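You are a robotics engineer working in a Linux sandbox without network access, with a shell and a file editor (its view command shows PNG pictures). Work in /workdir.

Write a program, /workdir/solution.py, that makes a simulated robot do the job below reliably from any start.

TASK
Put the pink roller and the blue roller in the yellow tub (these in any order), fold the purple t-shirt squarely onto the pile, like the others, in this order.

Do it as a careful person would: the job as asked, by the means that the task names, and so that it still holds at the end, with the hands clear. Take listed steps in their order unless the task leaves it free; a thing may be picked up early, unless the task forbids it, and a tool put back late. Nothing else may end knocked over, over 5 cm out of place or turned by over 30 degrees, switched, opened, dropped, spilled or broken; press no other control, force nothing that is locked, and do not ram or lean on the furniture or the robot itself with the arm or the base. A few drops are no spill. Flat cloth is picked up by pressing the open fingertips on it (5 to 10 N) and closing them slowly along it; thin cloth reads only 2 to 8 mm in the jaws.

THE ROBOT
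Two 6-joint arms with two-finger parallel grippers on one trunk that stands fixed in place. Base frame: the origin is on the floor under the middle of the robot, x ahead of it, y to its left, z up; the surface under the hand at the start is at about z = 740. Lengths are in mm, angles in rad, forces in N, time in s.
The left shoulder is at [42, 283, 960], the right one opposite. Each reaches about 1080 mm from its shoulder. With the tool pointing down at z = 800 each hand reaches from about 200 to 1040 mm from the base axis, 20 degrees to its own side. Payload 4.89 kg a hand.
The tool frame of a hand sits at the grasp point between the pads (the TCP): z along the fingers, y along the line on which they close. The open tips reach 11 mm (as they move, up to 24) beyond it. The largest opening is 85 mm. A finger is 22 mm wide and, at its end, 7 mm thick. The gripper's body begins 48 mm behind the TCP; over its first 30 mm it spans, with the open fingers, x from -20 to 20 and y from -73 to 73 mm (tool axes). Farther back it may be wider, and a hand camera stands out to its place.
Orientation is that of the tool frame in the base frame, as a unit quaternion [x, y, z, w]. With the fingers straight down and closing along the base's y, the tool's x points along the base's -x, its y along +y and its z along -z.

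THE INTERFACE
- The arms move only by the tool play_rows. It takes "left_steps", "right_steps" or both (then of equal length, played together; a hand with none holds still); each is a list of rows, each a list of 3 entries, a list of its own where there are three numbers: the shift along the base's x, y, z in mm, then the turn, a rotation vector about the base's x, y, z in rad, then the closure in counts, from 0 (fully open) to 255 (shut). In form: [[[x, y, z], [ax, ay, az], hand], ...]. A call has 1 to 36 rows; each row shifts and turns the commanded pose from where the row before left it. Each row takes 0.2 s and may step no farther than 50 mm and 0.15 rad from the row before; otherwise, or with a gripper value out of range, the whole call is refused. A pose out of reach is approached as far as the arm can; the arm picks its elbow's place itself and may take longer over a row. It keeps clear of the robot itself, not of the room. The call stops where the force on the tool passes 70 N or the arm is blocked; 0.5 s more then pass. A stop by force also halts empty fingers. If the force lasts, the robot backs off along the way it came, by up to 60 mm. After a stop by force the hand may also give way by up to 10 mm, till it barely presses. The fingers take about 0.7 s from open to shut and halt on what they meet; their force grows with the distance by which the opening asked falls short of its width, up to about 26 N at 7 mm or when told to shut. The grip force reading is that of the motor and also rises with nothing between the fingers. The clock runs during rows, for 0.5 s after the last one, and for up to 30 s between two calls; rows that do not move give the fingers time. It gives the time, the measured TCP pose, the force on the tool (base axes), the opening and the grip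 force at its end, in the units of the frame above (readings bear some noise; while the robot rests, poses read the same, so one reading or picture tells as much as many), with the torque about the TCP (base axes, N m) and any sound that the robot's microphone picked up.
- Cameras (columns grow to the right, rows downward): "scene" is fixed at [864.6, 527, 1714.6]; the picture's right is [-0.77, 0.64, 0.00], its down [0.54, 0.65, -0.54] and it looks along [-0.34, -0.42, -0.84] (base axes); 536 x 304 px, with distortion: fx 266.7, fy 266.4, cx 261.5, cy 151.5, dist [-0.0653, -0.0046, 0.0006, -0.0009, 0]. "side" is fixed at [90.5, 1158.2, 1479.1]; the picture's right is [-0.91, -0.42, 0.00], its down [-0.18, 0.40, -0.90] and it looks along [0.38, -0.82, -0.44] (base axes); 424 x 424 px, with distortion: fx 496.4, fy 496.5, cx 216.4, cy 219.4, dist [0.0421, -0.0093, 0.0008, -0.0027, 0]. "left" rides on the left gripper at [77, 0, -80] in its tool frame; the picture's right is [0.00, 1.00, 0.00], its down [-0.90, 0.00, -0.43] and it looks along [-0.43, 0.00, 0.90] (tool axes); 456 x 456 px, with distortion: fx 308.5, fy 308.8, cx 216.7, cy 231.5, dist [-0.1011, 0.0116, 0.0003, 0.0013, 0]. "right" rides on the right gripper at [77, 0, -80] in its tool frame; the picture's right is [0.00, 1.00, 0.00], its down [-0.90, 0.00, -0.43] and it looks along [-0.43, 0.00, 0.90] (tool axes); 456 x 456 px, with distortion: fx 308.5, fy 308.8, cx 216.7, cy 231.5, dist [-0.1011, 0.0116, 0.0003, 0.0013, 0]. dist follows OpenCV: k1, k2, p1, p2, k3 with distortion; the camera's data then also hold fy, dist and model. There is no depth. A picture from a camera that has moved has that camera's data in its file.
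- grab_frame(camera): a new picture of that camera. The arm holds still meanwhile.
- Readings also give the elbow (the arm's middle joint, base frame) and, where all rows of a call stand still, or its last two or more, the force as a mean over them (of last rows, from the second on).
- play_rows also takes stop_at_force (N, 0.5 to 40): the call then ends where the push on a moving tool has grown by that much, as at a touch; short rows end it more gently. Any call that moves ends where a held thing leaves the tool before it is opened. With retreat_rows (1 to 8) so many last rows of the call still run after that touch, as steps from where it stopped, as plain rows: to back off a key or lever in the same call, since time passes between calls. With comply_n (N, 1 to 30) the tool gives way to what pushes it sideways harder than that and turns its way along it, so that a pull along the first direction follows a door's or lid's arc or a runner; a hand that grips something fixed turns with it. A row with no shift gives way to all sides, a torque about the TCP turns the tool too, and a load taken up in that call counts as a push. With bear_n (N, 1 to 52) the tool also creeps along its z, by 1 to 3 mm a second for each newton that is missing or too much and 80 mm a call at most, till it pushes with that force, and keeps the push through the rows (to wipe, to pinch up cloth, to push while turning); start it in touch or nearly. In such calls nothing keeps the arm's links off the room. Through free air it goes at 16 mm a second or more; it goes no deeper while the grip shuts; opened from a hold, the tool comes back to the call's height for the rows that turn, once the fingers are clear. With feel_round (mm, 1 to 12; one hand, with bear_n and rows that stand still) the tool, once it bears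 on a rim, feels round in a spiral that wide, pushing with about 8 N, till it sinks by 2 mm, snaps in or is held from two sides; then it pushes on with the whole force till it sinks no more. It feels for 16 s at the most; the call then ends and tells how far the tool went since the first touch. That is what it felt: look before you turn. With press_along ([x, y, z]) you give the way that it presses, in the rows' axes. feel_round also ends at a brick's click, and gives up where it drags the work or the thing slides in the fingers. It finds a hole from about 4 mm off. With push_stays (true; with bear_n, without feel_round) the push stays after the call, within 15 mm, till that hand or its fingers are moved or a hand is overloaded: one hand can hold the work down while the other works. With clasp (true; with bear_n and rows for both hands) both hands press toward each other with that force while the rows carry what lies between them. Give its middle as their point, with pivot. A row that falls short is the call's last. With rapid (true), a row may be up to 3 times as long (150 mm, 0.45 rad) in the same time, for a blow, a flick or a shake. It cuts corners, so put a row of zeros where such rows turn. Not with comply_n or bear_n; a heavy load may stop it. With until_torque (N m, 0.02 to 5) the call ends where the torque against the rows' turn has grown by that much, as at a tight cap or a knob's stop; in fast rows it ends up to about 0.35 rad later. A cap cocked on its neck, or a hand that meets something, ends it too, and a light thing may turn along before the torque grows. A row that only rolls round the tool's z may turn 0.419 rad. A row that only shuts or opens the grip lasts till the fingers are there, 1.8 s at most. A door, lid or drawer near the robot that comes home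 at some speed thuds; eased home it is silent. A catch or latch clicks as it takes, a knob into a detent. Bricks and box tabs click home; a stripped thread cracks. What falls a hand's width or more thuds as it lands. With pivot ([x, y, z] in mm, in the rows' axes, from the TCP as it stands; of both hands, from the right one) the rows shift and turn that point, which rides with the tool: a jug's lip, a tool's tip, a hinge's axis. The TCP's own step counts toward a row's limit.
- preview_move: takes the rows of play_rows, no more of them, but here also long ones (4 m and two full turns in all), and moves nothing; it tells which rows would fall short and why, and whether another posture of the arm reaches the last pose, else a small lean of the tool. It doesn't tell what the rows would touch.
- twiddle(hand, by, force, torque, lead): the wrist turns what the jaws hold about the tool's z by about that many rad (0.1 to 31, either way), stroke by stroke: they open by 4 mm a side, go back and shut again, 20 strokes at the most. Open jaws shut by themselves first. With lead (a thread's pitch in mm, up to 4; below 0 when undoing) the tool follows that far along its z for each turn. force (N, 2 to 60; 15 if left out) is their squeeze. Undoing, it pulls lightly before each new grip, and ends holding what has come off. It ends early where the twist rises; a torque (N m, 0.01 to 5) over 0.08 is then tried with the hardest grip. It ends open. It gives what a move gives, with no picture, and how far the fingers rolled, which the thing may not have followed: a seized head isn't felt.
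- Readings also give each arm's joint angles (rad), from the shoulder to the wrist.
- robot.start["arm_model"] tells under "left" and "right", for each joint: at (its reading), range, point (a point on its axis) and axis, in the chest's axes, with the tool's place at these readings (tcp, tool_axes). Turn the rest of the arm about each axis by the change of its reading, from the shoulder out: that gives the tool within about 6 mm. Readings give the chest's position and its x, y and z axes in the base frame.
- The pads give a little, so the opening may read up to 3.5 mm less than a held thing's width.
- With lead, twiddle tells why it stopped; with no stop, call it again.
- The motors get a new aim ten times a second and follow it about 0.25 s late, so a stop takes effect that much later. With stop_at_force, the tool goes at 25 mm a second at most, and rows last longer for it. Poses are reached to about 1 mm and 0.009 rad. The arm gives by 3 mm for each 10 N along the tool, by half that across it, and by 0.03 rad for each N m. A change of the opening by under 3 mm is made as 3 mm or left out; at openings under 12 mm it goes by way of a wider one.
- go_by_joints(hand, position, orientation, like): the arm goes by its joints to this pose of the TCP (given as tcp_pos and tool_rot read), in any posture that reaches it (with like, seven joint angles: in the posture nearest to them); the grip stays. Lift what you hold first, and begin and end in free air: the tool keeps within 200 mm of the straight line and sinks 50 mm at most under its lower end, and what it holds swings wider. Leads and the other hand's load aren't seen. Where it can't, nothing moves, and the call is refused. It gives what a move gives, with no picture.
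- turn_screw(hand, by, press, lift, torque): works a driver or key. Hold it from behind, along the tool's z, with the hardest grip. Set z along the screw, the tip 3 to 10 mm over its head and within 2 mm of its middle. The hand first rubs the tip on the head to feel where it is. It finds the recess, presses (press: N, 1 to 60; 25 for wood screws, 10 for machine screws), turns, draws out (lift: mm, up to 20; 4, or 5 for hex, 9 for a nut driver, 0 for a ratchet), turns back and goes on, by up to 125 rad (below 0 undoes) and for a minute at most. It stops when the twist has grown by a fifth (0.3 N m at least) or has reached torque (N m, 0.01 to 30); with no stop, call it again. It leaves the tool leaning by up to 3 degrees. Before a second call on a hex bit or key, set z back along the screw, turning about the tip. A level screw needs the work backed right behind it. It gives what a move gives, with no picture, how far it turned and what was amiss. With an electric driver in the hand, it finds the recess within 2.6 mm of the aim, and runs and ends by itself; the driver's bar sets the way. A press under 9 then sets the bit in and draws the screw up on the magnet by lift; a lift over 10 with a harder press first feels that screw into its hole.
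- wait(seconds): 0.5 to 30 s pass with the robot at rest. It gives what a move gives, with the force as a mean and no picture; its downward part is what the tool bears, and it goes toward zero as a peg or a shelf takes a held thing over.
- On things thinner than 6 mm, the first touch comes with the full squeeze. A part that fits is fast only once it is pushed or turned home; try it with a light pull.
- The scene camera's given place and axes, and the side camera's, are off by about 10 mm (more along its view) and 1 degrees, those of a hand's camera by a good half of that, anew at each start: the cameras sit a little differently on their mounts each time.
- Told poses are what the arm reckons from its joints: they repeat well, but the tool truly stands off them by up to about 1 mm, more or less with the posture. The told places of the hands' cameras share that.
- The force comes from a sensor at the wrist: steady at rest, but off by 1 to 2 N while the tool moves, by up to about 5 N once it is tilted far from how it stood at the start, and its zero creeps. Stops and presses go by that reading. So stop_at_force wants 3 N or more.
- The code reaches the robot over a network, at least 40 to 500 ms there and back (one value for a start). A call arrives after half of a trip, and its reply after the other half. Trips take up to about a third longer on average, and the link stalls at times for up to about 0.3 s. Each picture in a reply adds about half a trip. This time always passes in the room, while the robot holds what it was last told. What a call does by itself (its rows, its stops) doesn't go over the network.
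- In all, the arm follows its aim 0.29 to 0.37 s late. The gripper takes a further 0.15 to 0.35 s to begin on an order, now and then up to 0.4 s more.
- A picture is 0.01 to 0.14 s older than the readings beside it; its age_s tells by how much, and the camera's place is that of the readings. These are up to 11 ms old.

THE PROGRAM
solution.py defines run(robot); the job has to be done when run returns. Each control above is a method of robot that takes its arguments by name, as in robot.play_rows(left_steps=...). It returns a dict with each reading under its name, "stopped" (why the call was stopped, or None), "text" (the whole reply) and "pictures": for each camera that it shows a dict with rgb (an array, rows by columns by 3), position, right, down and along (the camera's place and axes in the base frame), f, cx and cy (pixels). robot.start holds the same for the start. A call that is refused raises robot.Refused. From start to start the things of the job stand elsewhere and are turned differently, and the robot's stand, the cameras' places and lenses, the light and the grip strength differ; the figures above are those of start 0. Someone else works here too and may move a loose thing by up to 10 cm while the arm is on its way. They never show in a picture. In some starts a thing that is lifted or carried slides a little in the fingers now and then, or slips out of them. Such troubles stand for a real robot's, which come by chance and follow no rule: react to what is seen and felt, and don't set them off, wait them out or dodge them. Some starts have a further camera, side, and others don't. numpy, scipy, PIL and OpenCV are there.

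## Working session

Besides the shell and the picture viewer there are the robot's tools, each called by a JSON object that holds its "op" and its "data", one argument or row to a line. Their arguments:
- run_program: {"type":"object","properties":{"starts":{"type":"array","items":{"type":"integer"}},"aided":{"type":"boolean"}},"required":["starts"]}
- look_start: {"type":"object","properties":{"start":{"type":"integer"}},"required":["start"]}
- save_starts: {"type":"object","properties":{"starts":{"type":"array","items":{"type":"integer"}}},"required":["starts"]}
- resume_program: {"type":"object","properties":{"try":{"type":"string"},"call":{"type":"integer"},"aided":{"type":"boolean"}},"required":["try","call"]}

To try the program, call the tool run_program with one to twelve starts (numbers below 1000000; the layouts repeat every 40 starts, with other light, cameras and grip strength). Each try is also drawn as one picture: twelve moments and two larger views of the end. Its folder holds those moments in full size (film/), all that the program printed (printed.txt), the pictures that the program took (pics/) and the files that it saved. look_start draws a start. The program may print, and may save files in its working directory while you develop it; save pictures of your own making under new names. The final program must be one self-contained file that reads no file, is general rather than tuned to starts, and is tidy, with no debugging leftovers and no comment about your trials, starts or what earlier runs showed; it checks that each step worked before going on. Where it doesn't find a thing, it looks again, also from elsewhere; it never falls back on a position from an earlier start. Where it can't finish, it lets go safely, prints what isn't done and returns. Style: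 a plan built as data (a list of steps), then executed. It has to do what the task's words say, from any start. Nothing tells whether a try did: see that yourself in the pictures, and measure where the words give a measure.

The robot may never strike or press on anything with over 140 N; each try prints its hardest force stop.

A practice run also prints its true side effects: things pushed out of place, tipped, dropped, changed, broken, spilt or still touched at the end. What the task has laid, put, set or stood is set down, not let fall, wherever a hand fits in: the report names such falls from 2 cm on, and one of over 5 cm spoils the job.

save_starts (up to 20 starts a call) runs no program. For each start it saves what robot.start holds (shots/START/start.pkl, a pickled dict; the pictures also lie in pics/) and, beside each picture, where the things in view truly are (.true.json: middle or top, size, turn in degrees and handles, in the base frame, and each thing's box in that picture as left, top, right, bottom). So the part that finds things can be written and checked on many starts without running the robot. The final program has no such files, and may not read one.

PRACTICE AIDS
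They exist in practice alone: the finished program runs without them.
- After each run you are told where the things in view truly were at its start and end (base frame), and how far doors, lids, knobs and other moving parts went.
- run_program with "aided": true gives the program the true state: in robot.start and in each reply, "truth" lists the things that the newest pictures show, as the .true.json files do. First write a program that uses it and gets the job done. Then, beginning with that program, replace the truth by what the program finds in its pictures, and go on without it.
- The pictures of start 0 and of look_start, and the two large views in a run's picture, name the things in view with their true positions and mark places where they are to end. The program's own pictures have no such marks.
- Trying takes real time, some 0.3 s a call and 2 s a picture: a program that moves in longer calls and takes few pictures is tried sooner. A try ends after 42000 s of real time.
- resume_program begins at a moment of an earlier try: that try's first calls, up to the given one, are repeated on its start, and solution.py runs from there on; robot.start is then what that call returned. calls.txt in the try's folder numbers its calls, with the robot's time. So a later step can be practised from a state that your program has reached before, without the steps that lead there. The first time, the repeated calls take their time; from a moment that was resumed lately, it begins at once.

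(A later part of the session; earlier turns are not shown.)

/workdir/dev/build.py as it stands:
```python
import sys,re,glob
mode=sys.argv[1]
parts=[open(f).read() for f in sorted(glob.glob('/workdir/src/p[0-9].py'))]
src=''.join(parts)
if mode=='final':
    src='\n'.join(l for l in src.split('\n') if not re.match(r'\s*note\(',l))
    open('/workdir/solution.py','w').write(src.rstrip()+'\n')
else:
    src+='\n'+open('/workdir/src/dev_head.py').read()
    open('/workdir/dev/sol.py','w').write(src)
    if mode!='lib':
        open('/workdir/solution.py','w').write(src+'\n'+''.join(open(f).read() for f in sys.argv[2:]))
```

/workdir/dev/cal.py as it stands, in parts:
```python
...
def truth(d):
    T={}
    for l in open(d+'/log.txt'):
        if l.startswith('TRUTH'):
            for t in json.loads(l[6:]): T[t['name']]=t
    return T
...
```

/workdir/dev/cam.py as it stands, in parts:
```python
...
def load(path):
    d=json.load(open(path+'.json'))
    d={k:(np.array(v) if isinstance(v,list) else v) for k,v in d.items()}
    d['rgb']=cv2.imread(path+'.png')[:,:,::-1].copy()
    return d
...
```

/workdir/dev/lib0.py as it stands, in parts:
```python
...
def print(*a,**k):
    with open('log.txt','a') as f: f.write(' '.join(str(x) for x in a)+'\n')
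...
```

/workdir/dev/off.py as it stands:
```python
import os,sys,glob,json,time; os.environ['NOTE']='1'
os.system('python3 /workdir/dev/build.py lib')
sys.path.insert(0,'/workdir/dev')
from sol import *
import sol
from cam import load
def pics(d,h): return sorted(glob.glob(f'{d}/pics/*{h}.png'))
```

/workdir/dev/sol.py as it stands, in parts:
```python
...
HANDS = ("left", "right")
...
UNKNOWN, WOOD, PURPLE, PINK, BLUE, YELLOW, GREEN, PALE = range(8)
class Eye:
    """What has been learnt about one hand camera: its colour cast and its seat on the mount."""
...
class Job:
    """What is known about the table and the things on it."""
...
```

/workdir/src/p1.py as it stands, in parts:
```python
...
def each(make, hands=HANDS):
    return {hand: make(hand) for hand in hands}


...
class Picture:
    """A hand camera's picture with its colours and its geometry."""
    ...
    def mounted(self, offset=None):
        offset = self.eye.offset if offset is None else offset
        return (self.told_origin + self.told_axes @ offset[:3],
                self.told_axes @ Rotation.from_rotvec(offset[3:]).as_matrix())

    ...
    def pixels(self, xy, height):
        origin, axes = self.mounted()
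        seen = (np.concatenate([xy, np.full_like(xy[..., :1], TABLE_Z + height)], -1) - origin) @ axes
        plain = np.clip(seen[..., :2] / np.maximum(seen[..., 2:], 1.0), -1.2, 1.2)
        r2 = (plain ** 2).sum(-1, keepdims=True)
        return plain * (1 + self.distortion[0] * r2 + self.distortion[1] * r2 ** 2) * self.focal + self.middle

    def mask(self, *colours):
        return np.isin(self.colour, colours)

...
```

{"op": "run_program", "data": {
  "starts": [41,44,47,52,57,59,61,67,71,74,77,66],
  "aided": true
}}

```text
start 41: the program ran to its end; ended at 228 s after 119 calls; force stops 0; side effects: none; picture: runs/016_start41/film.png
truly, at the start (base frame, mm): pink roller middle [640.0, -169.0, 756.0], turned 160.0 degrees; roller tub top [548.0, -436.0, 744.0], turned -114.0 degrees; blue roller middle [638.0, -284.0, 756.0], turned -143.0 degrees; purple pyjama t-shirt middle [804.0, 383.0, 770.0], its own corners (two of the hem, then the upper outer ends) [[903.0, 331.0, 746.0], [749.0, 291.0, 746.0], [788.0, 324.0, 759.0], [876.0, 422.0, 745.0]], the middle of its top edge [726.0, 394.0, 745.0], 22% lying open; white laundry basket middle [806.0, 364.0, 770.0], turned 6.0 degrees; yellow tub middle [548.0, -436.0, 765.0], turned -114.0 degrees; white globe bulb middle [688.0, 614.0, 777.0], turned 90.0 degrees; white globe bulb middle [768.0, 614.0, 777.0], turned 90.0 degrees
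truly, at the end (base frame, mm): pink roller middle [570.0, -389.0, 761.0], turned 67.0 degrees; blue roller middle [540.0, -458.0, 761.0], turned 67.0 degrees; purple pyjama t-shirt middle [556.0, 42.0, 745.0], its own corners (two of the hem, then the upper outer ends) [[499.0, -258.0, 744.0], [707.0, -55.0, 742.0], [578.0, 293.0, 745.0], [728.0, -25.0, 744.0]], the middle of its top edge [593.0, 219.0, 744.0], 57% lying open; white laundry basket middle [806.0, 364.0, 770.0], turned 6.0 degrees

start 44: the program ran to its end; ended at 179 s after 98 calls; force stops 0; side effects: none; picture: runs/016_start44/film.png
truly, at the start (base frame, mm): pink roller middle [361.0, -221.0, 756.0], turned 16.0 degrees; roller tub top [369.0, -515.0, 744.0], turned -88.0 degrees; blue roller middle [341.0, -334.0, 756.0], turned -32.0 degrees; purple pyjama t-shirt middle [594.0, 336.0, 770.0], its own corners (two of the hem, then the upper outer ends) [[684.0, 269.0, 746.0], [526.0, 253.0, 746.0], [569.0, 280.0, 759.0], [672.0, 363.0, 745.0]], the middle of its top edge [520.0, 359.0, 745.0], 22% lying open; white laundry basket middle [593.0, 317.0, 770.0], turned -4.0 degrees; folded pink t-shirt middle [578.0, -581.0, 771.0], turned -89.0 degrees; folded green t-shirt middle [586.0, -576.0, 750.0], turned -91.0 degrees; yellow tub middle [369.0, -515.0, 765.0], turned -88.0 degrees
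truly, at the end (base frame, mm): pink roller middle [365.0, -544.0, 761.0], turned -87.0 degrees; roller tub top [369.0, -515.0, 744.0], turned -88.0 degrees; blue roller middle [364.0, -489.0, 761.0], turned 93.0 degrees; purple pyjama t-shirt middle [325.0, 4.0, 748.0], its own corners (two of the hem, then the upper outer ends) [[246.0, -287.0, 747.0], [465.0, -75.0, 742.0], [265.0, 251.0, 747.0], [482.0, -64.0, 744.0]], the middle of its top edge [352.0, 177.0, 742.0], 46% lying open; white laundry basket middle [593.0, 317.0, 770.0], turned -4.0 degrees

start 47: the program ran to its end; ended at 272 s after 120 calls; force stops 0; side effects: none; picture: runs/016_start47/film.png
truly, at the start (base frame, mm): pink roller middle [754.0, -177.0, 756.0], turned 164.0 degrees; roller tub top [667.0, -381.0, 744.0], turned -89.0 degrees; blue roller middle [645.0, -191.0, 756.0], turned 5.0 degrees; purple pyjama t-shirt middle [905.0, 433.0, 770.0], its own corners (two of the hem, then the upper outer ends) [[999.0, 373.0, 746.0], [843.0, 345.0, 746.0], [885.0, 375.0, 759.0], [980.0, 466.0, 745.0]], the middle of its top edge [828.0, 450.0, 745.0], 22% lying open; yellow tub middle [667.0, -381.0, 765.0], turned -89.0 degrees
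truly, at the end (base frame, mm): pink roller middle [662.0, -408.0, 761.0], turned 89.0 degrees; roller tub top [667.0, -381.0, 744.0], turned -89.0 degrees; blue roller middle [659.0, -351.0, 761.0], turned 91.0 degrees; purple pyjama t-shirt middle [622.0, 18.0, 746.0], its own corners (two of the hem, then the upper outer ends) [[547.0, -249.0, 744.0], [718.0, -10.0, 742.0], [560.0, 288.0, 751.0], [796.0, -149.0, 755.0]], the middle of its top edge [752.0, 128.0, 742.0], 62% lying open

start 52: the program ran to its end; ended at 263 s after 119 calls; force stops 0; side effects: none; picture: runs/016_start52/film.png
truly, at the start (base frame, mm): pink roller middle [590.0, -207.0, 756.0], turned -7.0 degrees; roller tub top [462.0, -394.0, 744.0], turned -106.0 degrees; blue roller middle [503.0, -179.0, 756.0], turned 170.0 degrees; purple pyjama t-shirt middle [760.0, 370.0, 770.0], its own corners (two of the hem, then the upper outer ends) [[826.0, 280.0, 746.0], [670.0, 310.0, 746.0], [720.0, 323.0, 759.0], [842.0, 373.0, 745.0]], the middle of its top edge [695.0, 414.0, 745.0], 22% lying open; yellow tub middle [462.0, -394.0, 765.0], turned -106.0 degrees; folded pink t-shirt middle [728.0, -531.0, 771.0], turned -89.0 degrees; folded green t-shirt middle [736.0, -526.0, 750.0], turned -91.0 degrees; white laundry basket middle [753.0, 352.0, 770.0], turned -20.0 degrees
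truly, at the end (base frame, mm): pink roller middle [467.0, -358.0, 761.0], turned 74.0 degrees; blue roller middle [449.0, -419.0, 761.0], turned -106.0 degrees; purple pyjama t-shirt middle [486.0, -14.0, 745.0], its own corners (two of the hem, then the upper outer ends) [[711.0, -184.0, 742.0], [701.0, 148.0, 747.0], [402.0, 244.0, 754.0], [398.0, -256.0, 753.0]], the middle of its top edge [474.0, -18.0, 746.0], 72% lying open; white laundry basket middle [753.0, 352.0, 770.0], turned -20.0 degrees

start 57: the program ran to its end; ended at 159 s after 98 calls; force stops 0; side effects: none; picture: runs/016_start57/film.png
truly, at the start (base frame, mm): pink roller middle [452.0, -235.0, 756.0], turned 172.0 degrees; roller tub top [353.0, -483.0, 744.0], turned -94.0 degrees; blue roller middle [366.0, -293.0, 756.0], turned -27.0 degrees; purple pyjama t-shirt middle [573.0, 316.0, 770.0], its own corners (two of the hem, then the upper outer ends) [[678.0, 277.0, 746.0], [531.0, 217.0, 746.0], [565.0, 255.0, 759.0], [640.0, 364.0, 745.0]], the middle of its top edge [495.0, 317.0, 745.0], 22% lying open; white laundry basket middle [578.0, 298.0, 770.0], turned 13.0 degrees; folded pink t-shirt middle [578.0, -581.0, 771.0], turned -89.0 degrees; yellow tub middle [353.0, -483.0, 765.0], turned -94.0 degrees; folded green t-shirt middle [586.0, -576.0, 750.0], turned -91.0 degrees; white globe bulb middle [598.0, 564.0, 777.0], turned 90.0 degrees; white globe bulb middle [518.0, 564.0, 777.0], turned 90.0 degrees
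truly, at the end (base frame, mm): pink roller middle [352.0, -456.0, 761.0], turned 86.0 degrees; roller tub top [353.0, -483.0, 744.0], turned -94.0 degrees; blue roller middle [348.0, -507.0, 761.0], turned 86.0 degrees; purple pyjama t-shirt middle [337.0, -14.0, 747.0], its own corners (two of the hem, then the upper outer ends) [[264.0, -306.0, 750.0], [503.0, -134.0, 742.0], [320.0, 220.0, 742.0], [492.0, -56.0, 742.0]], the middle of its top edge [343.0, 175.0, 748.0], 52% lying open; white laundry basket middle [578.0, 298.0, 770.0], turned 13.0 degrees

start 59: the program ran to its end; ended at 231 s after 120 calls; force stops 0; side effects: none; picture: runs/016_start59/film.png
truly, at the start (base frame, mm): pink roller middle [789.0, -246.0, 756.0], turned 28.0 degrees; roller tub top [686.0, -475.0, 744.0], turned -62.0 degrees; blue roller middle [713.0, -175.0, 756.0], turned 27.0 degrees; purple pyjama t-shirt middle [924.0, 385.0, 770.0], its own corners (two of the hem, then the upper outer ends) [[1019.0, 326.0, 746.0], [864.0, 296.0, 746.0], [905.0, 326.0, 759.0], [999.0, 418.0, 745.0]], the middle of its top edge [848.0, 401.0, 745.0], 22% lying open; yellow tub middle [686.0, -475.0, 765.0], turned -62.0 degrees
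truly, at the end (base frame, mm): pink roller middle [696.0, -505.0, 761.0], turned -62.0 degrees; roller tub top [686.0, -475.0, 744.0], turned -62.0 degrees; blue roller middle [672.0, -457.0, 761.0], turned -62.0 degrees; purple pyjama t-shirt middle [695.0, 4.0, 745.0], its own corners (two of the hem, then the upper outer ends) [[926.0, -161.0, 744.0], [900.0, 176.0, 743.0], [608.0, 269.0, 746.0], [605.0, -250.0, 746.0]], the middle of its top edge [690.0, 6.0, 746.0], 71% lying open; white laundry basket middle [925.0, 366.0, 770.0], turned 2.0 degrees

start 61: the program ran to its end; ended at 221 s after 109 calls; force stops 0; side effects: none; picture: runs/016_start61/film.png
truly, at the start (base frame, mm): pink roller middle [484.0, -149.0, 756.0], turned -166.0 degrees; roller tub top [376.0, -348.0, 744.0], turned -81.0 degrees; blue roller middle [476.0, -69.0, 756.0], turned 101.0 degrees; purple pyjama t-shirt middle [611.0, 468.0, 770.0], its own corners (two of the hem, then the upper outer ends) [[721.0, 451.0, 746.0], [589.0, 363.0, 746.0], [615.0, 407.0, 759.0], [667.0, 528.0, 745.0]], the middle of its top edge [534.0, 454.0, 745.0], 22% lying open; white laundry basket middle [619.0, 451.0, 770.0], turned 24.0 degrees; yellow tub middle [376.0, -348.0, 765.0], turned -81.0 degrees
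truly, at the end (base frame, mm): pink roller middle [380.0, -380.0, 761.0], turned -81.0 degrees; blue roller middle [372.0, -324.0, 761.0], turned 99.0 degrees; purple pyjama t-shirt middle [384.0, 75.0, 746.0], its own corners (two of the hem, then the upper outer ends) [[286.0, -223.0, 743.0], [455.0, -7.0, 742.0], [281.0, 326.0, 753.0], [600.0, -38.0, 747.0]], the middle of its top edge [495.0, 223.0, 742.0], 63% lying open

start 67: the program ran to its end; ended at 238 s after 119 calls; force stops 0; side effects: none; picture: runs/016_start67/film.png
truly, at the start (base frame, mm): pink roller middle [702.0, -270.0, 756.0], turned 174.0 degrees; roller tub top [682.0, -600.0, 744.0], turned -81.0 degrees; blue roller middle [748.0, -358.0, 756.0], turned 158.0 degrees; purple pyjama t-shirt middle [911.0, 274.0, 770.0], its own corners (two of the hem, then the upper outer ends) [[981.0, 187.0, 746.0], [824.0, 210.0, 746.0], [873.0, 225.0, 759.0], [993.0, 281.0, 745.0]], the middle of its top edge [844.0, 314.0, 745.0], 22% lying open; yellow tub middle [682.0, -600.0, 765.0], turned -81.0 degrees
truly, at the end (base frame, mm): pink roller middle [678.0, -626.0, 761.0], turned 99.0 degrees; blue roller middle [670.0, -581.0, 761.0], turned -81.0 degrees; purple pyjama t-shirt middle [688.0, -90.0, 745.0], its own corners (two of the hem, then the upper outer ends) [[590.0, -387.0, 748.0], [767.0, -129.0, 741.0], [576.0, 191.0, 748.0], [901.0, -220.0, 741.0]], the middle of its top edge [816.0, 48.0, 742.0], 69% lying open

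start 71: the program ran to its end; ended at 246 s after 119 calls; force stops 0; side effects: none; picture: runs/016_start71/film.png
truly, at the start (base frame, mm): pink roller middle [642.0, -224.0, 756.0], turned 8.0 degrees; roller tub top [601.0, -536.0, 744.0], turned -68.0 degrees; blue roller middle [728.0, -357.0, 756.0], turned 149.0 degrees; purple pyjama t-shirt middle [881.0, 332.0, 770.0], its own corners (two of the hem, then the upper outer ends) [[987.0, 297.0, 746.0], [843.0, 231.0, 746.0], [875.0, 270.0, 759.0], [945.0, 382.0, 745.0]], the middle of its top edge [802.0, 329.0, 745.0], 22% lying open; yellow tub middle [601.0, -536.0, 765.0], turned -68.0 degrees; folded pink t-shirt middle [878.0, -580.0, 771.0], turned -89.0 degrees; folded green t-shirt middle [887.0, -576.0, 750.0], turned -91.0 degrees
truly, at the end (base frame, mm): pink roller middle [605.0, -562.0, 760.0], turned 110.0 degrees; blue roller middle [585.0, -513.0, 761.0], turned 112.0 degrees; purple pyjama t-shirt middle [638.0, -37.0, 745.0], its own corners (two of the hem, then the upper outer ends) [[685.0, 1.0, 743.0], [537.0, 215.0, 742.0], [858.0, 96.0, 749.0], [547.0, -305.0, 756.0]], the middle of its top edge [777.0, -170.0, 742.0], 70% lying open; white laundry basket middle [886.0, 314.0, 770.0], turned 16.0 degrees

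start 74: the program ran to its end; ended at 215 s after 121 calls; force stops 0; side effects: none; picture: runs/016_start74/film.png
truly, at the start (base frame, mm): pink roller middle [535.0, -377.0, 756.0], turned 11.0 degrees; roller tub top [407.0, -627.0, 744.0], turned -102.0 degrees; blue roller middle [466.0, -380.0, 756.0], turned -145.0 degrees; purple pyjama t-shirt middle [718.0, 259.0, 770.0], its own corners (two of the hem, then the upper outer ends) [[813.0, 200.0, 746.0], [657.0, 171.0, 746.0], [698.0, 201.0, 759.0], [793.0, 293.0, 745.0]], the middle of its top edge [641.0, 276.0, 745.0], 22% lying open; white laundry basket middle [718.0, 240.0, 770.0], turned 2.0 degrees; yellow tub middle [407.0, -627.0, 765.0], turned -102.0 degrees; folded pink t-shirt middle [678.0, -681.0, 771.0], turned -89.0 degrees; folded green t-shirt middle [686.0, -676.0, 750.0], turned -91.0 degrees
truly, at the end (base frame, mm): pink roller middle [410.0, -601.0, 761.0], turned -102.0 degrees; roller tub top [407.0, -627.0, 744.0], turned -102.0 degrees; blue roller middle [400.0, -650.0, 761.0], turned 78.0 degrees; purple pyjama t-shirt middle [435.0, -61.0, 746.0], its own corners (two of the hem, then the upper outer ends) [[354.0, -352.0, 742.0], [471.0, -123.0, 741.0], [338.0, 219.0, 756.0], [650.0, -200.0, 748.0]], the middle of its top edge [560.0, 71.0, 742.0], 69% lying open; white laundry basket middle [718.0, 240.0, 770.0], turned 2.0 degrees

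start 77: the program ran to its end; ended at 221 s after 119 calls; force stops 0; side effects: none; picture: runs/016_start77/film.png
truly, at the start (base frame, mm): pink roller middle [700.0, -100.0, 756.0], turned 41.0 degrees; roller tub top [589.0, -359.0, 744.0], turned -76.0 degrees; blue roller middle [634.0, -108.0, 756.0], turned 148.0 degrees; purple pyjama t-shirt middle [781.0, 507.0, 770.0], its own corners (two of the hem, then the upper outer ends) [[873.0, 444.0, 746.0], [716.0, 422.0, 746.0], [759.0, 450.0, 759.0], [858.0, 537.0, 745.0]], the middle of its top edge [705.0, 527.0, 745.0], 22% lying open; yellow tub middle [589.0, -359.0, 765.0], turned -76.0 degrees; white laundry basket middle [781.0, 488.0, 770.0], turned -1.0 degrees; folded pink t-shirt middle [828.0, -430.0, 771.0], turned -89.0 degrees; white globe bulb middle [688.0, 714.0, 777.0], turned 90.0 degrees; folded green t-shirt middle [836.0, -426.0, 750.0], turned -91.0 degrees
truly, at the end (base frame, mm): pink roller middle [593.0, -388.0, 761.0], turned -76.0 degrees; roller tub top [589.0, -359.0, 744.0], turned -76.0 degrees; blue roller middle [579.0, -334.0, 760.0], turned -76.0 degrees; purple pyjama t-shirt middle [573.0, 33.0, 745.0], its own corners (two of the hem, then the upper outer ends) [[493.0, -243.0, 742.0], [685.0, -3.0, 743.0], [485.0, 313.0, 744.0], [770.0, -102.0, 747.0]], the middle of its top edge [688.0, 165.0, 743.0], 62% lying open

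start 66: the program ran to its end; ended at 231 s after 120 calls; force stops 0; side effects: none; picture: runs/016_start66/film.png
truly, at the start (base frame, mm): pink roller middle [721.0, -171.0, 756.0], turned -176.0 degrees; roller tub top [705.0, -420.0, 744.0], turned -88.0 degrees; blue roller middle [688.0, -289.0, 756.0], turned -4.0 degrees; purple pyjama t-shirt middle [912.0, 382.0, 770.0], its own corners (two of the hem, then the upper outer ends) [[1003.0, 317.0, 746.0], [846.0, 297.0, 746.0], [888.0, 325.0, 759.0], [989.0, 411.0, 745.0]], the middle of its top edge [836.0, 403.0, 745.0], 22% lying open; yellow tub middle [705.0, -420.0, 765.0], turned -88.0 degrees
truly, at the end (base frame, mm): pink roller middle [699.0, -444.0, 760.0], turned 91.0 degrees; roller tub top [705.0, -420.0, 744.0], turned -88.0 degrees; blue roller middle [697.0, -395.0, 761.0], turned -88.0 degrees; purple pyjama t-shirt middle [661.0, 45.0, 748.0], its own corners (two of the hem, then the upper outer ends) [[609.0, -248.0, 753.0], [804.0, -57.0, 742.0], [665.0, 270.0, 750.0], [821.0, -18.0, 742.0]], the middle of its top edge [681.0, 221.0, 748.0], 48% lying open; white laundry basket middle [911.0, 363.0, 770.0], turned -2.0 degrees
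```

```bash
cd /workdir; for d in runs/016_*; do echo $d $(grep -o 'real=[0-9]*' $d/log.txt | tail -1) $(grep -E '^(width|SETBACK|STATE)' $d/log.txt | sed -e 's/^STATE.*/|/' | cut -c1-90 | tr '\n' ' '); done; grep -h reach runs/016_*/log.txt | cut -c1-260 | head
cat > dev/states.py <<'E'
exec(open('/workdir/dev/off.py').read())
import pickle,re
def states(d):
    J=pickle.load(open(d+'/job.pkl','rb')); L=open(d+'/log.txt').read().split('\n'); out=[]
    eyes=each(lambda h:Eye())
    for h in HANDS: eyes[h].offset,eyes[h].wood=J[h][0],list(J[h][1])
    files=sorted(f for f in glob.glob(d+'/pics/*.png') if not os.path.basename(f).startswith('000')); k=0; cur=None
    for l in L:
        if l.startswith('STATE'): cur=dict(files=[],truth=None,tag=l,eyes=eyes,edge=J['edge'],middle=J['middle'],dir=d); out.append(cur)
        m=re.match(r'#(\d+) picture (\w+)',l)
        if m:
            if cur is not None and len(cur['files'])<4: cur['files'].append(files[k]); take=True
            else: take=False
            k+=1
        if 'TRUTH purple' in l and cur is not None and take:
            cur['truth']=np.array(eval(re.sub(r'(?<=[\d)]) (?=[-\d(])',',',l[l.index('('):l.index('neck')])),float)
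    return out
def pictures(s): return [Picture(load(f[:-4]),s['eyes'][f[:-4].split('_')[-1]]) for f in s['files']]
def render(P,lo,hi,cell=2.,height=4):
    g=np.stack(np.meshgrid(np.arange(lo[0],hi[0],cell),np.arange(lo[1],hi[1],cell),indexing='ij'),-1); acc=0;W=1e-9
    for p in P:
        at=p.pixels(g,height).astype('f4'); ok=~ndimage.binary_dilation(ndimage.binary_opening(p.mask(UNKNOWN),iterations=3),iterations=8)
        w=cv2.remap(ok.astype('f4'),at[...,0],at[...,1],1)[...,None]/(1+((g-p.mounted()[0][:2])**2).sum(-1,keepdims=True)/250**2)**4
        r0,b0,l0=np.median(p.eye.wood,0); gain=200/np.exp(l0)*np.array([1,np.exp(r0-.12),np.exp(r0-b0-.34)])
        acc=acc+w*cv2.remap(p.rgb,at[...,0],at[...,1],2)*gain; W=W+w
    return np.clip(acc/W,0,255).astype('u1')[...,::-1].copy()
def tile(ims,cols,out='/workdir/v/a.png'):
    while len(ims)%cols: ims.append(ims[0]*0)
    cv2.imwrite(out,np.vstack([np.hstack(ims[i:i+cols]) for i in range(0,len(ims),cols)]))
E
cat > /tmp/t3.py <<'E'
exec(open('dev/states.py').read())
ims=[];C=[]
for d in sorted(glob.glob('runs/016_*')):
    for i,s in enumerate(states(d)):
        P=pictures(s); lo=np.array([s['edge']-30,s['middle']-330]); im=render(P,lo,lo+[480,690],2.2)
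        job=Job.__new__(Job); job.edge,job.middle=s['edge'],s['middle']
        try: C.append((d[14:]+'.'+str(i),cloth_in(job,P),s['truth'],s['edge'],s['middle'],render(P,(job.edge-60,job.middle-640),(job.edge+700,job.middle+560))))
        except Setback as e: print(d,i,e)
        if s['truth'] is not None:
            for k,p in enumerate(s['truth']): cv2.circle(im,tuple(int(v) for v in ((p[:2]-lo)/2.2)[::-1]),3,[(0,0,255),(0,200,0)][k//2],-1)
        cv2.putText(im,d[14:]+'.'+str(i),(3,210),0,.5,(0,0,0),1); ims.append(im)
tile(ims,6); pickle.dump(C,open('dev/c16.pkl','wb'))
E
python3 /tmp/t3.py
```

```text
runs/016_start41 real=2456 width 519 | width 509 | width 508 |
runs/016_start44 real=1507 width 496 SETBACK the move ended early: out of reach | SETBACK the move ended early: out of reach | SETBACK the move ended early: out of reach |
runs/016_start47 real=2788 width 469 | width 519 | width 510 |
runs/016_start52 real=2628 width 507 | width 507 | width 493 |
runs/016_start57 real=1349 width 496 SETBACK the move ended early: out of reach | SETBACK the move ended early: out of reach | SETBACK the move ended early: out of reach |
runs/016_start59 real=2575 width 509 | width 502 | width 520 |
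runs/016_start61 real=2109 SETBACK the move ended early: out of reach | width 429 | width 535 SETBACK the move ended early: out of reach |
runs/016_start66 real=2556 width 494 | width 523 | width 496 |
runs/016_start67 real=2524 width 494 | width 527 | width 554 |
runs/016_start71 real=2724 width 454 | width 492 | width 490 |
runs/016_start74 real=2333 width 528 | width 528 | width 561 |
runs/016_start77 real=2353 width 472 | width 573 | width 554 |
#72 t=139.4 rows=20 real=1434 l:[262 240 790] F[0.4 -2.4 0.1] o=4.8 r:[270 -256 800] F[-0.3 2.1 -0.6] o=4.8   left hand out of reach, approached as far as the arm can: row 20 (row 20: the arm would meet the robot's body; short by 22.0 mm and 0.017 rad) right h
SETBACK the move ended early: out of reach
#81 t=154.6 rows=13 real=1488 r:[255 -270 829] F[-0.1 0.5 0.1] o=40.5   right hand out of reach, approached as far as the arm can: row 13 (row 13: the arm would meet the robot's body; short by 45.0 mm and 0.0 rad)
SETBACK the move ended early: out of reach
#90 t=167.6 rows=13 real=1499 r:[252 -268 829] F[-0.4 0.1 0.1] o=40.5   right hand out of reach, approached as far as the arm can: row 13 (row 13: the arm would meet the robot's body; short by 45.0 mm and 0.0 rad)
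SETBACK the move ended early: out of reach
#72 t=125.5 rows=20 real=1291 l:[273 201 802] F[0 -1.2 0.3] o=3.6 r:[290 -294 819] F[0 0.6 -0.3] o=2.8   right hand out of reach, approached as far as the arm can: row 19 (row 19: the arm would meet the robot's body; short by 23.0 mm and 0.017 rad)
SETBACK the move ended early: out of reach
#81 t=136.5 rows=12 real=1328 r:[268 -296 831] F[0.4 0 -0.6] o=40.3   right hand out of reach, approached as far as the arm can: row 12 (row 12: the arm would meet the robot's body; short by 45.0 mm and 0.0 rad)
SETBACK the move ended early: out of reach
```

View /workdir/v/a.png

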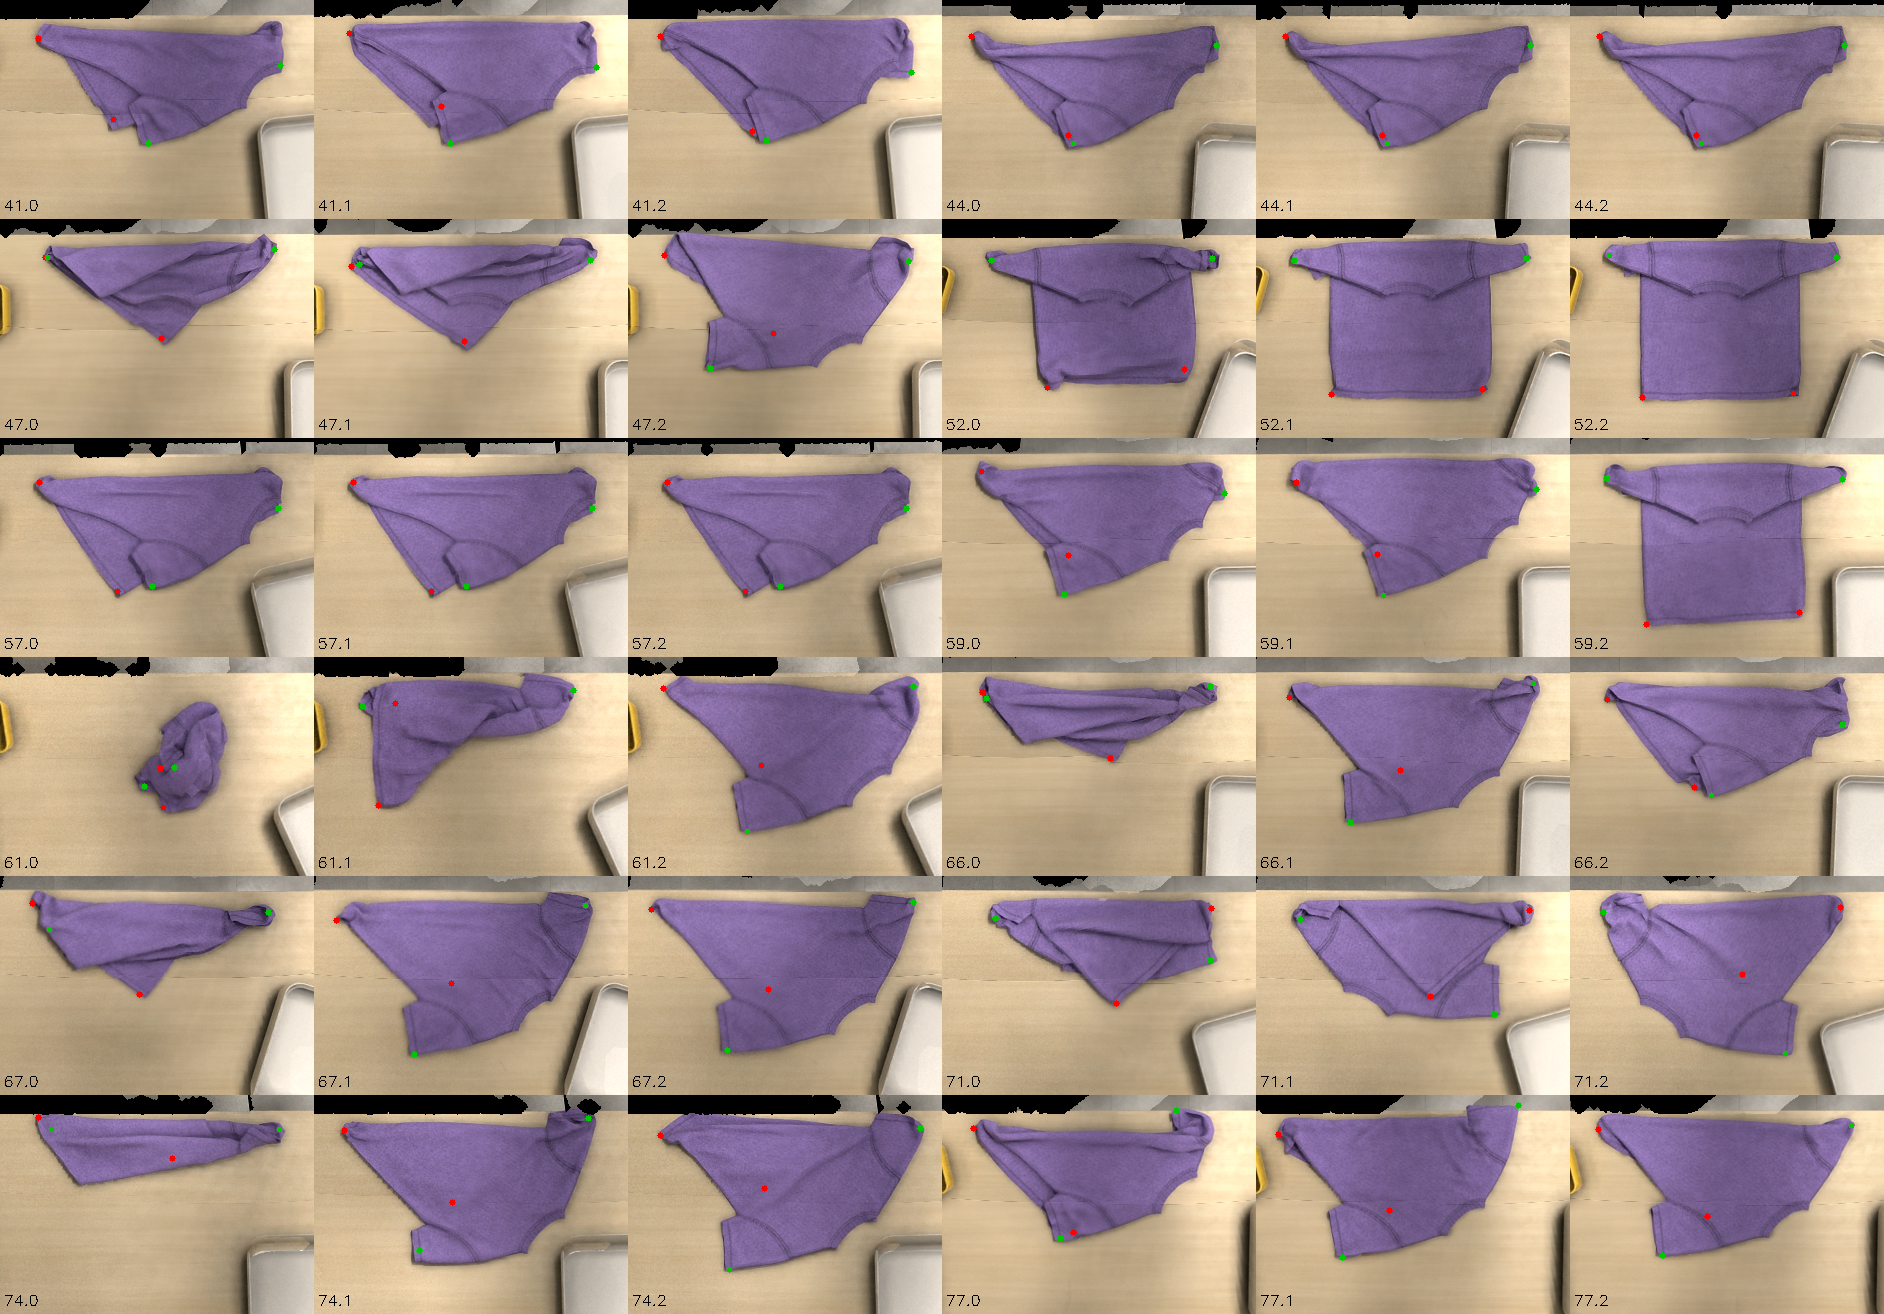

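```bash
cd /workdir; grep -h "reach," runs/016_start61/log.txt | cut -c1-330; grep -v TRUTH runs/016_start61/log.txt | sed -n '/^basket/,/STATE/p' | cut -c1-170; echo; grep -v TRUTH runs/016_start67/log.txt | sed -n '/^basket/,/STATE 1/p' | cut -c1-150; grep -h "tub again" runs/016*/log.txt | awk '{print $NF}' | tr '\n' ' '; grep -h "^edge" runs/016*/log.txt | cut -c1-9 | tr '\n' ' ';  grep -h "^pile\|^middle" runs/016*/log.txt | tr '\n' ' '
```

```text
#60 t=110.0 rows=9 real=675 r:[536 69 827] F[1.1 -0.8 0.9] o=40.2   right hand out of reach, approached as far as the arm can: row 9 (row 9: the arm would meet the other arm; short by 42.0 mm and 0.0 rad)
#101 t=209.5 rows=20 real=2075 l:[308 312 787] F[0.3 -2.2 -0.2] o=3.1 r:[296 -223 775] F[0.9 1.2 0.4] o=3.1   left hand out of reach, approached as far as the arm can: row 20 (row 20: the arm would meet the robot's body; short by 16.0 mm and 0.0 rad)
basket ([619 452] 0.426 [136 125]) heap [594 470]
middle 29 29 76
#55 t=93.4 rows=8 real=153 l:[594 470 787] F[1 -0.5 0.8] o=85.0 r:[453 -401 1094] F[-0.1 -0.2 -0.6] o=84.6  
#56 t=96.5 rows=1 real=267 l:[593 470 787] F[0.6 -0.4 0.8] o=7.4  
#57 t=103.9 rows=32 real=504 l:[447 116 924] F[0.3 -0.5 -0.3] o=7.4 r:[453 -402 1094] F[0 0.1 -0.3] o=84.6  
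#58 t=106.5 rows=8 real=580 r:[589 -131 1048] F[-0.3 -0.2 0.2] o=84.6  
#59 picture right
tail [551 57] [-0.783 0.622]
#60 t=110.0 rows=9 real=675 r:[536 69 827] F[1.1 -0.8 0.9] o=40.2   right hand out of reach, approached as far as the arm can: row 9 (row 9: the arm would meet the other 
SETBACK the move ended early: out of reach
#61 t=111.8 rows=1 real=721 l:[446 116 924] F[0.2 -0.6 -0.1] o=44.9 r:[536 69 827] F[0.3 -0.7 0.3] o=44.9  
#62 t=113.3 rows=2 real=735 l:[446 116 924] F[0.3 -0.5 0.1] o=44.9 r:[535 69 893] F[-0.4 -0.3 -0.9] o=44.9  
STATE 0 247 29

basket ([906 257] -0.305 [135 125]) heap [892 281]
middle -108 -215 -108
#55 t=85.8 rows=8 real=147 l:[891 281 786] F[0.5 -0.4 0.1] o=85.1 r:[604 -538 1094] F[-0.1 0.1 -0.4] o=84.7  
#56 t=88.6 rows=1 real=251 l:[891 281 787] F[0.2 -0.3 2.2] o=11.8  
#57 t=95.5 rows=30 real=480 l:[746 -19 923] F[0.3 -0.2 -0.9] o=10.3 r:[605 -538 1094] F[0 0.1 -0.2] o=84.7  
#58 t=98.3 rows=9 real=557 r:[852 -266 1056] F[-0.1 0.7 -0.1] o=84.7  
#59 picture right
tail [801 -146] [-0.257 0.966]
#60 t=101.1 rows=8 real=634 r:[796 -125 785] F[-0.1 0.5 0.5] o=39.9  
#61 t=102.7 rows=1 real=687 r:[797 -126 768] F[-0.9 -0.2 7.6] o=39.9 {stop_at_force:12} 
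#62 t=104.5 rows=2 real=753 r:[797 -125 769] F[0.3 0 7.9] o=4.9  
#63 t=106.3 rows=5 real=804 l:[746 -20 1024] F[0.1 0 -0.8] o=60.4 r:[796 -125 825] F[0.6 0.1 -0.4] o=4.6  
#64 t=114.4 rows=36 real=944 l:[603 322 1094] F[0.2 0.1 -0.4] o=60.4 r:[837 -358 924] F[0 0.7 -0.1] o=4.6  
#65 t=117.6 rows=8 real=1006 l:[756 52 1051] F[0.6 -0.1 -0.1] o=85.1  
#66 picture left
tail [757 -22] [0.661 -0.75]
#67 t=120.6 rows=8 real=1079 l:[769 -36 784] F[0.8 0.2 -0.1] o=40.3  
#68 t=122.2 rows=1 real=1115 l:[769 -36 766] F[0.2 0.6 3.8] o=40.3 {stop_at_force:12} 
#69 t=124.7 rows=2 real=1174 l:[770 -37 768] F[1 -1.7 5.1] o=4.2  
#70 t=128.8 rows=12 real=1269 l:[874 84 1240] F[0.9 -0.6 -1.4] o=4.2 r:[878 -268 1242] F[0.1 0.3 -0.9] o=4.2  
#71 t=133.0 rows=3 real=1350 l:[875 159 1240] F[1 -2.5 -0.7] o=4.2 r:[878 -343 1242] F[-0.3 2.1 -1.1] o=4.2 {stop_at_force:3} stopped in row 3 (right 
width 494
#72 t=137.8 rows=20 real=1459 l:[596 154 775] F[1.2 -2.7 -0.1] o=4.2 r:[597 -340 775] F[0.6 2.1 0.9] o=4.2  
#73 t=139.9 rows=3 real=1499 l:[576 155 834] F[1.1 -0.2 -1.1] o=39.9 r:[578 -341 836] F[-0.1 0.1 -0.6] o=39.9  
STATE 0 547 -108
#74 t=142.6 rows=8 real=1509 l:[724 32 1111] F[0.7 0.6 -0.7] o=85.1 r:[739 -248 1109] F[0 0.5 -0.2] o=85.1  
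#75 picture left
#76 picture right
#77 t=145.1 rows=4 real=1512 l:[816 32 1143] F[1.1 -0.3 -0.7] o=85.1 r:[873 -248 1132] F[-0.1 -0.2 -0.7] o=85.1  
#78 picture left
#79 picture right
corner [549 -360] right
#80 t=149.2 rows=12 real=1521 r:[564 -347 784] F[-0.2 0.5 0] o=39.9  
#81 t=150.8 rows=1 real=1547 r:[566 -347 767] F[-0.4 0.8 6.6] o=40.3 {stop_at_force:12} 
#82 t=152.7 rows=2 real=1586 r:[567 -348 770] F[1.8 1.6 10] o=3.0  
#83 t=161.6 rows=36 real=1722 l:[602 322 1094] F[0.7 -0.4 -0.1] o=85.1 r:[793 -227 1057] F[0.1 0.2 -1] o=2.3  
#84 t=163.5 rows=5 real=1749 l:[603 322 1094] F[1 -0.1 -0.2] o=85.1 r:[836 -360 924] F[-0.1 0.3 -0.5] o=2.3  
#85 t=165.9 rows=8 real=1780 l:[756 52 1052] F[0.5 0.2 -0.2] o=85.1  
#86 picture left
tail [627 50] [0.718 -0.696]
#87 t=168.9 rows=9 real=1817 l:[640 36 784] F[0.7 -0.2 -0.4] o=40.3  
#88 t=170.6 rows=1 real=1839 l:[641 36 767] F[0.7 0.3 6.3] o=40.7 {stop_at_force:12} 
#89 t=172.4 rows=2 real=1869 l:[642 35 769] F[2.5 -1.5 7.7] o=4.6  
#90 t=176.7 rows=13 real=1933 l:[875 136 1242] F[1.1 -0.4 -0.9] o=4.2 r:[880 -321 1243] F[-0.1 0.6 -0.8] o=2.3  
#91 t=179.7 rows=2 real=1976 l:[875 174 1241] F[1.2 -2.6 -0.6] o=4.6 r:[880 -360 1243] F[-0.1 2.3 -0.7] o=2.3 {stop_at_force:3} stopped in row 2 (left
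width 527
#92 t=184.5 rows=20 real=2046 l:[597 171 775] F[1.2 -2.4 0] o=4.6 r:[596 -357 776] F[0.8 2.6 1.7] o=2.3  
#93 t=186.6 rows=3 real=2070 l:[577 171 835] F[1 0.2 -1.2] o=40.3 r:[577 -358 834] F[0.3 0.2 -0.8] o=40.3  
STATE 1 547 -108
8.22 13 7.24 12 8.05 12 7.76 12 7.47 11 5.6 8.69 7.57 12 7.08 12 9.38 12 6 10 6.54 11 7.32 11 edge 448  edge 196  edge 496  edge 347  edge 196  edge 547  edge 247  edge 546  edge 547  edge 497  edge 295  edge 447  pile ([824 -535] -0.00307 [112 100]) middle 0 -51 21 pile ([575 -585] -0.00337 [114 102]) middle -22 -141 -22 pile ([874 -483] -0.00221 [113 102]) middle 0 -6.22 78 pile ([724 -534] -0.00544 [114 101]) middle -13 -10 -16 pile ([576 -583] -0.00212 [114 102]) middle -62 -107 -62 pile ([927 -534] -0.00151 [113 103]) middle 0 -85 37 pile ([625 -435] 0.00408 [113 101]) middle 29 29 76 pile ([924 -534] -0.00391 [112 103]) middle 0 -46 27 pile ([927 -632] -0.00273 [115 105]) middle -108 -215 -108 pile ([873 -585] -0.00951 [113 102]) middle -49 -150 -49 pile ([674 -684] -0.00907 [115 103]) middle -94 -243 -94 pile ([826 -434] -0.00343 [114 102]) middle 24 24 155 
```

```bash
cd /workdir; cat > /tmp/t4.py <<'E'
exec(open('dev/states.py').read())
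ims=[]
d='runs/016_start44'; J=pickle.load(open(d+'/job.pkl','rb')); e=Eye(); e.offset,e.wood=J['right'][0],list(J['right'][1])
R=pics(d,'right'); p=Picture(load(R[7][:-4]),e)
c=np.array([578,-581.]); lo=c-160; im=render([p],lo,lo+320,.7,32)
def box(im,c,h,lo,col): cv2.rectangle(im,tuple(((c-h-lo)/.7).astype(int)[::-1].tolist()),tuple(((c+h-lo)/.7).astype(int)[::-1].tolist()),col,1)
box(im,c,np.array([122,107.5]),lo,(0,0,255)); ims.append(im[:456,:456])
pal=np.array([[0,0,0],[120,170,200],[200,60,130],[180,130,255],[255,80,0],[0,220,255],[80,170,40],[220,220,220]],'u1')
ims.append(pal[p.colour])
p=Picture(load(R[11][:-4]),e); ims+= [p.rgb[...,::-1].copy(),pal[p.colour]]
e=Eye(); F=pics('runs/012_start3','right'); p=Picture(load(F[-1][:-4]),e); c=np.array([680,8.]); lo=c-160; im=render([p],lo,lo+320,.7,14); box(im,c,np.array([122,107.5]),lo,(0,0,255)); ims.append(im[:456,:456])
F=pics('runs/014_start3','right'); 
for f in F[-2:]:
    p=Picture(load(f[:-4]),e); ims.append(cv2.convertScaleAbs(p.rgb[...,::-1].copy(),alpha=1.6))
ims.append(cv2.resize(cv2.convertScaleAbs(cv2.imread(pics('runs/014_start3','side')[-1])[150:290,90:330],alpha=1.8),(456,456)))
tile(ims,4)
E
python3 /tmp/t4.py; grep -A1 -E "folded|TRUTH" runs/014_start3/log.txt | grep -v "^#" | tail -9; python3 - <<'E'
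import json
for t in json.load(open('/workdir/shots/4/pics/000_right.true.json'))['things']:
    if 'fold' in t['name']: print(t)
E
```

```text
--
    folded pink t-shirt [681.0, -340.0, 771.0] -89.0 [215.0, 244.0, 21.0]
    folded green t-shirt [689.0, -362.0, 750.0] -92.0 [215.0, 244.0, 21.0]
   TRUTH [[784.0, -381.0, 793.0], [776.0, -259.0, 789.0], [692.0, -304.0, 786.0], [695.0, -423.0, 791.0]] neck [783.0, -346.0, 788.0] open 0.29
--
    folded pink t-shirt [671.0, -467.0, 771.0] -95.0 [215.0, 244.0, 21.0]
    folded green t-shirt [683.0, -471.0, 750.0] -95.0 [215.0, 244.0, 21.0]
   TRUTH [[769.0, -518.0, 793.0], [773.0, -398.0, 788.0], [685.0, -432.0, 786.0], [676.0, -551.0, 790.0]] neck [771.0, -484.0, 787.0] open 0.29
real 272.635657787323
{'name': 'folded pink t-shirt', 'centre': [578.0, -581.0, 771.0], 'size': [215.0, 244.0, 21.0], 'yaw': -89.0, 'tilt': 0, 'foot_top_z': [761.0, 781.0], 'box': [-3, 48, 178, 232]}
{'name': 'folded green t-shirt', 'centre': [586.0, -576.0, 750.0], 'size': [215.0, 244.0, 21.0], 'yaw': -91.0, 'tilt': 0, 'foot_top_z': [738.0, 762.0], 'box': [151, 64, 181, 229]}
```

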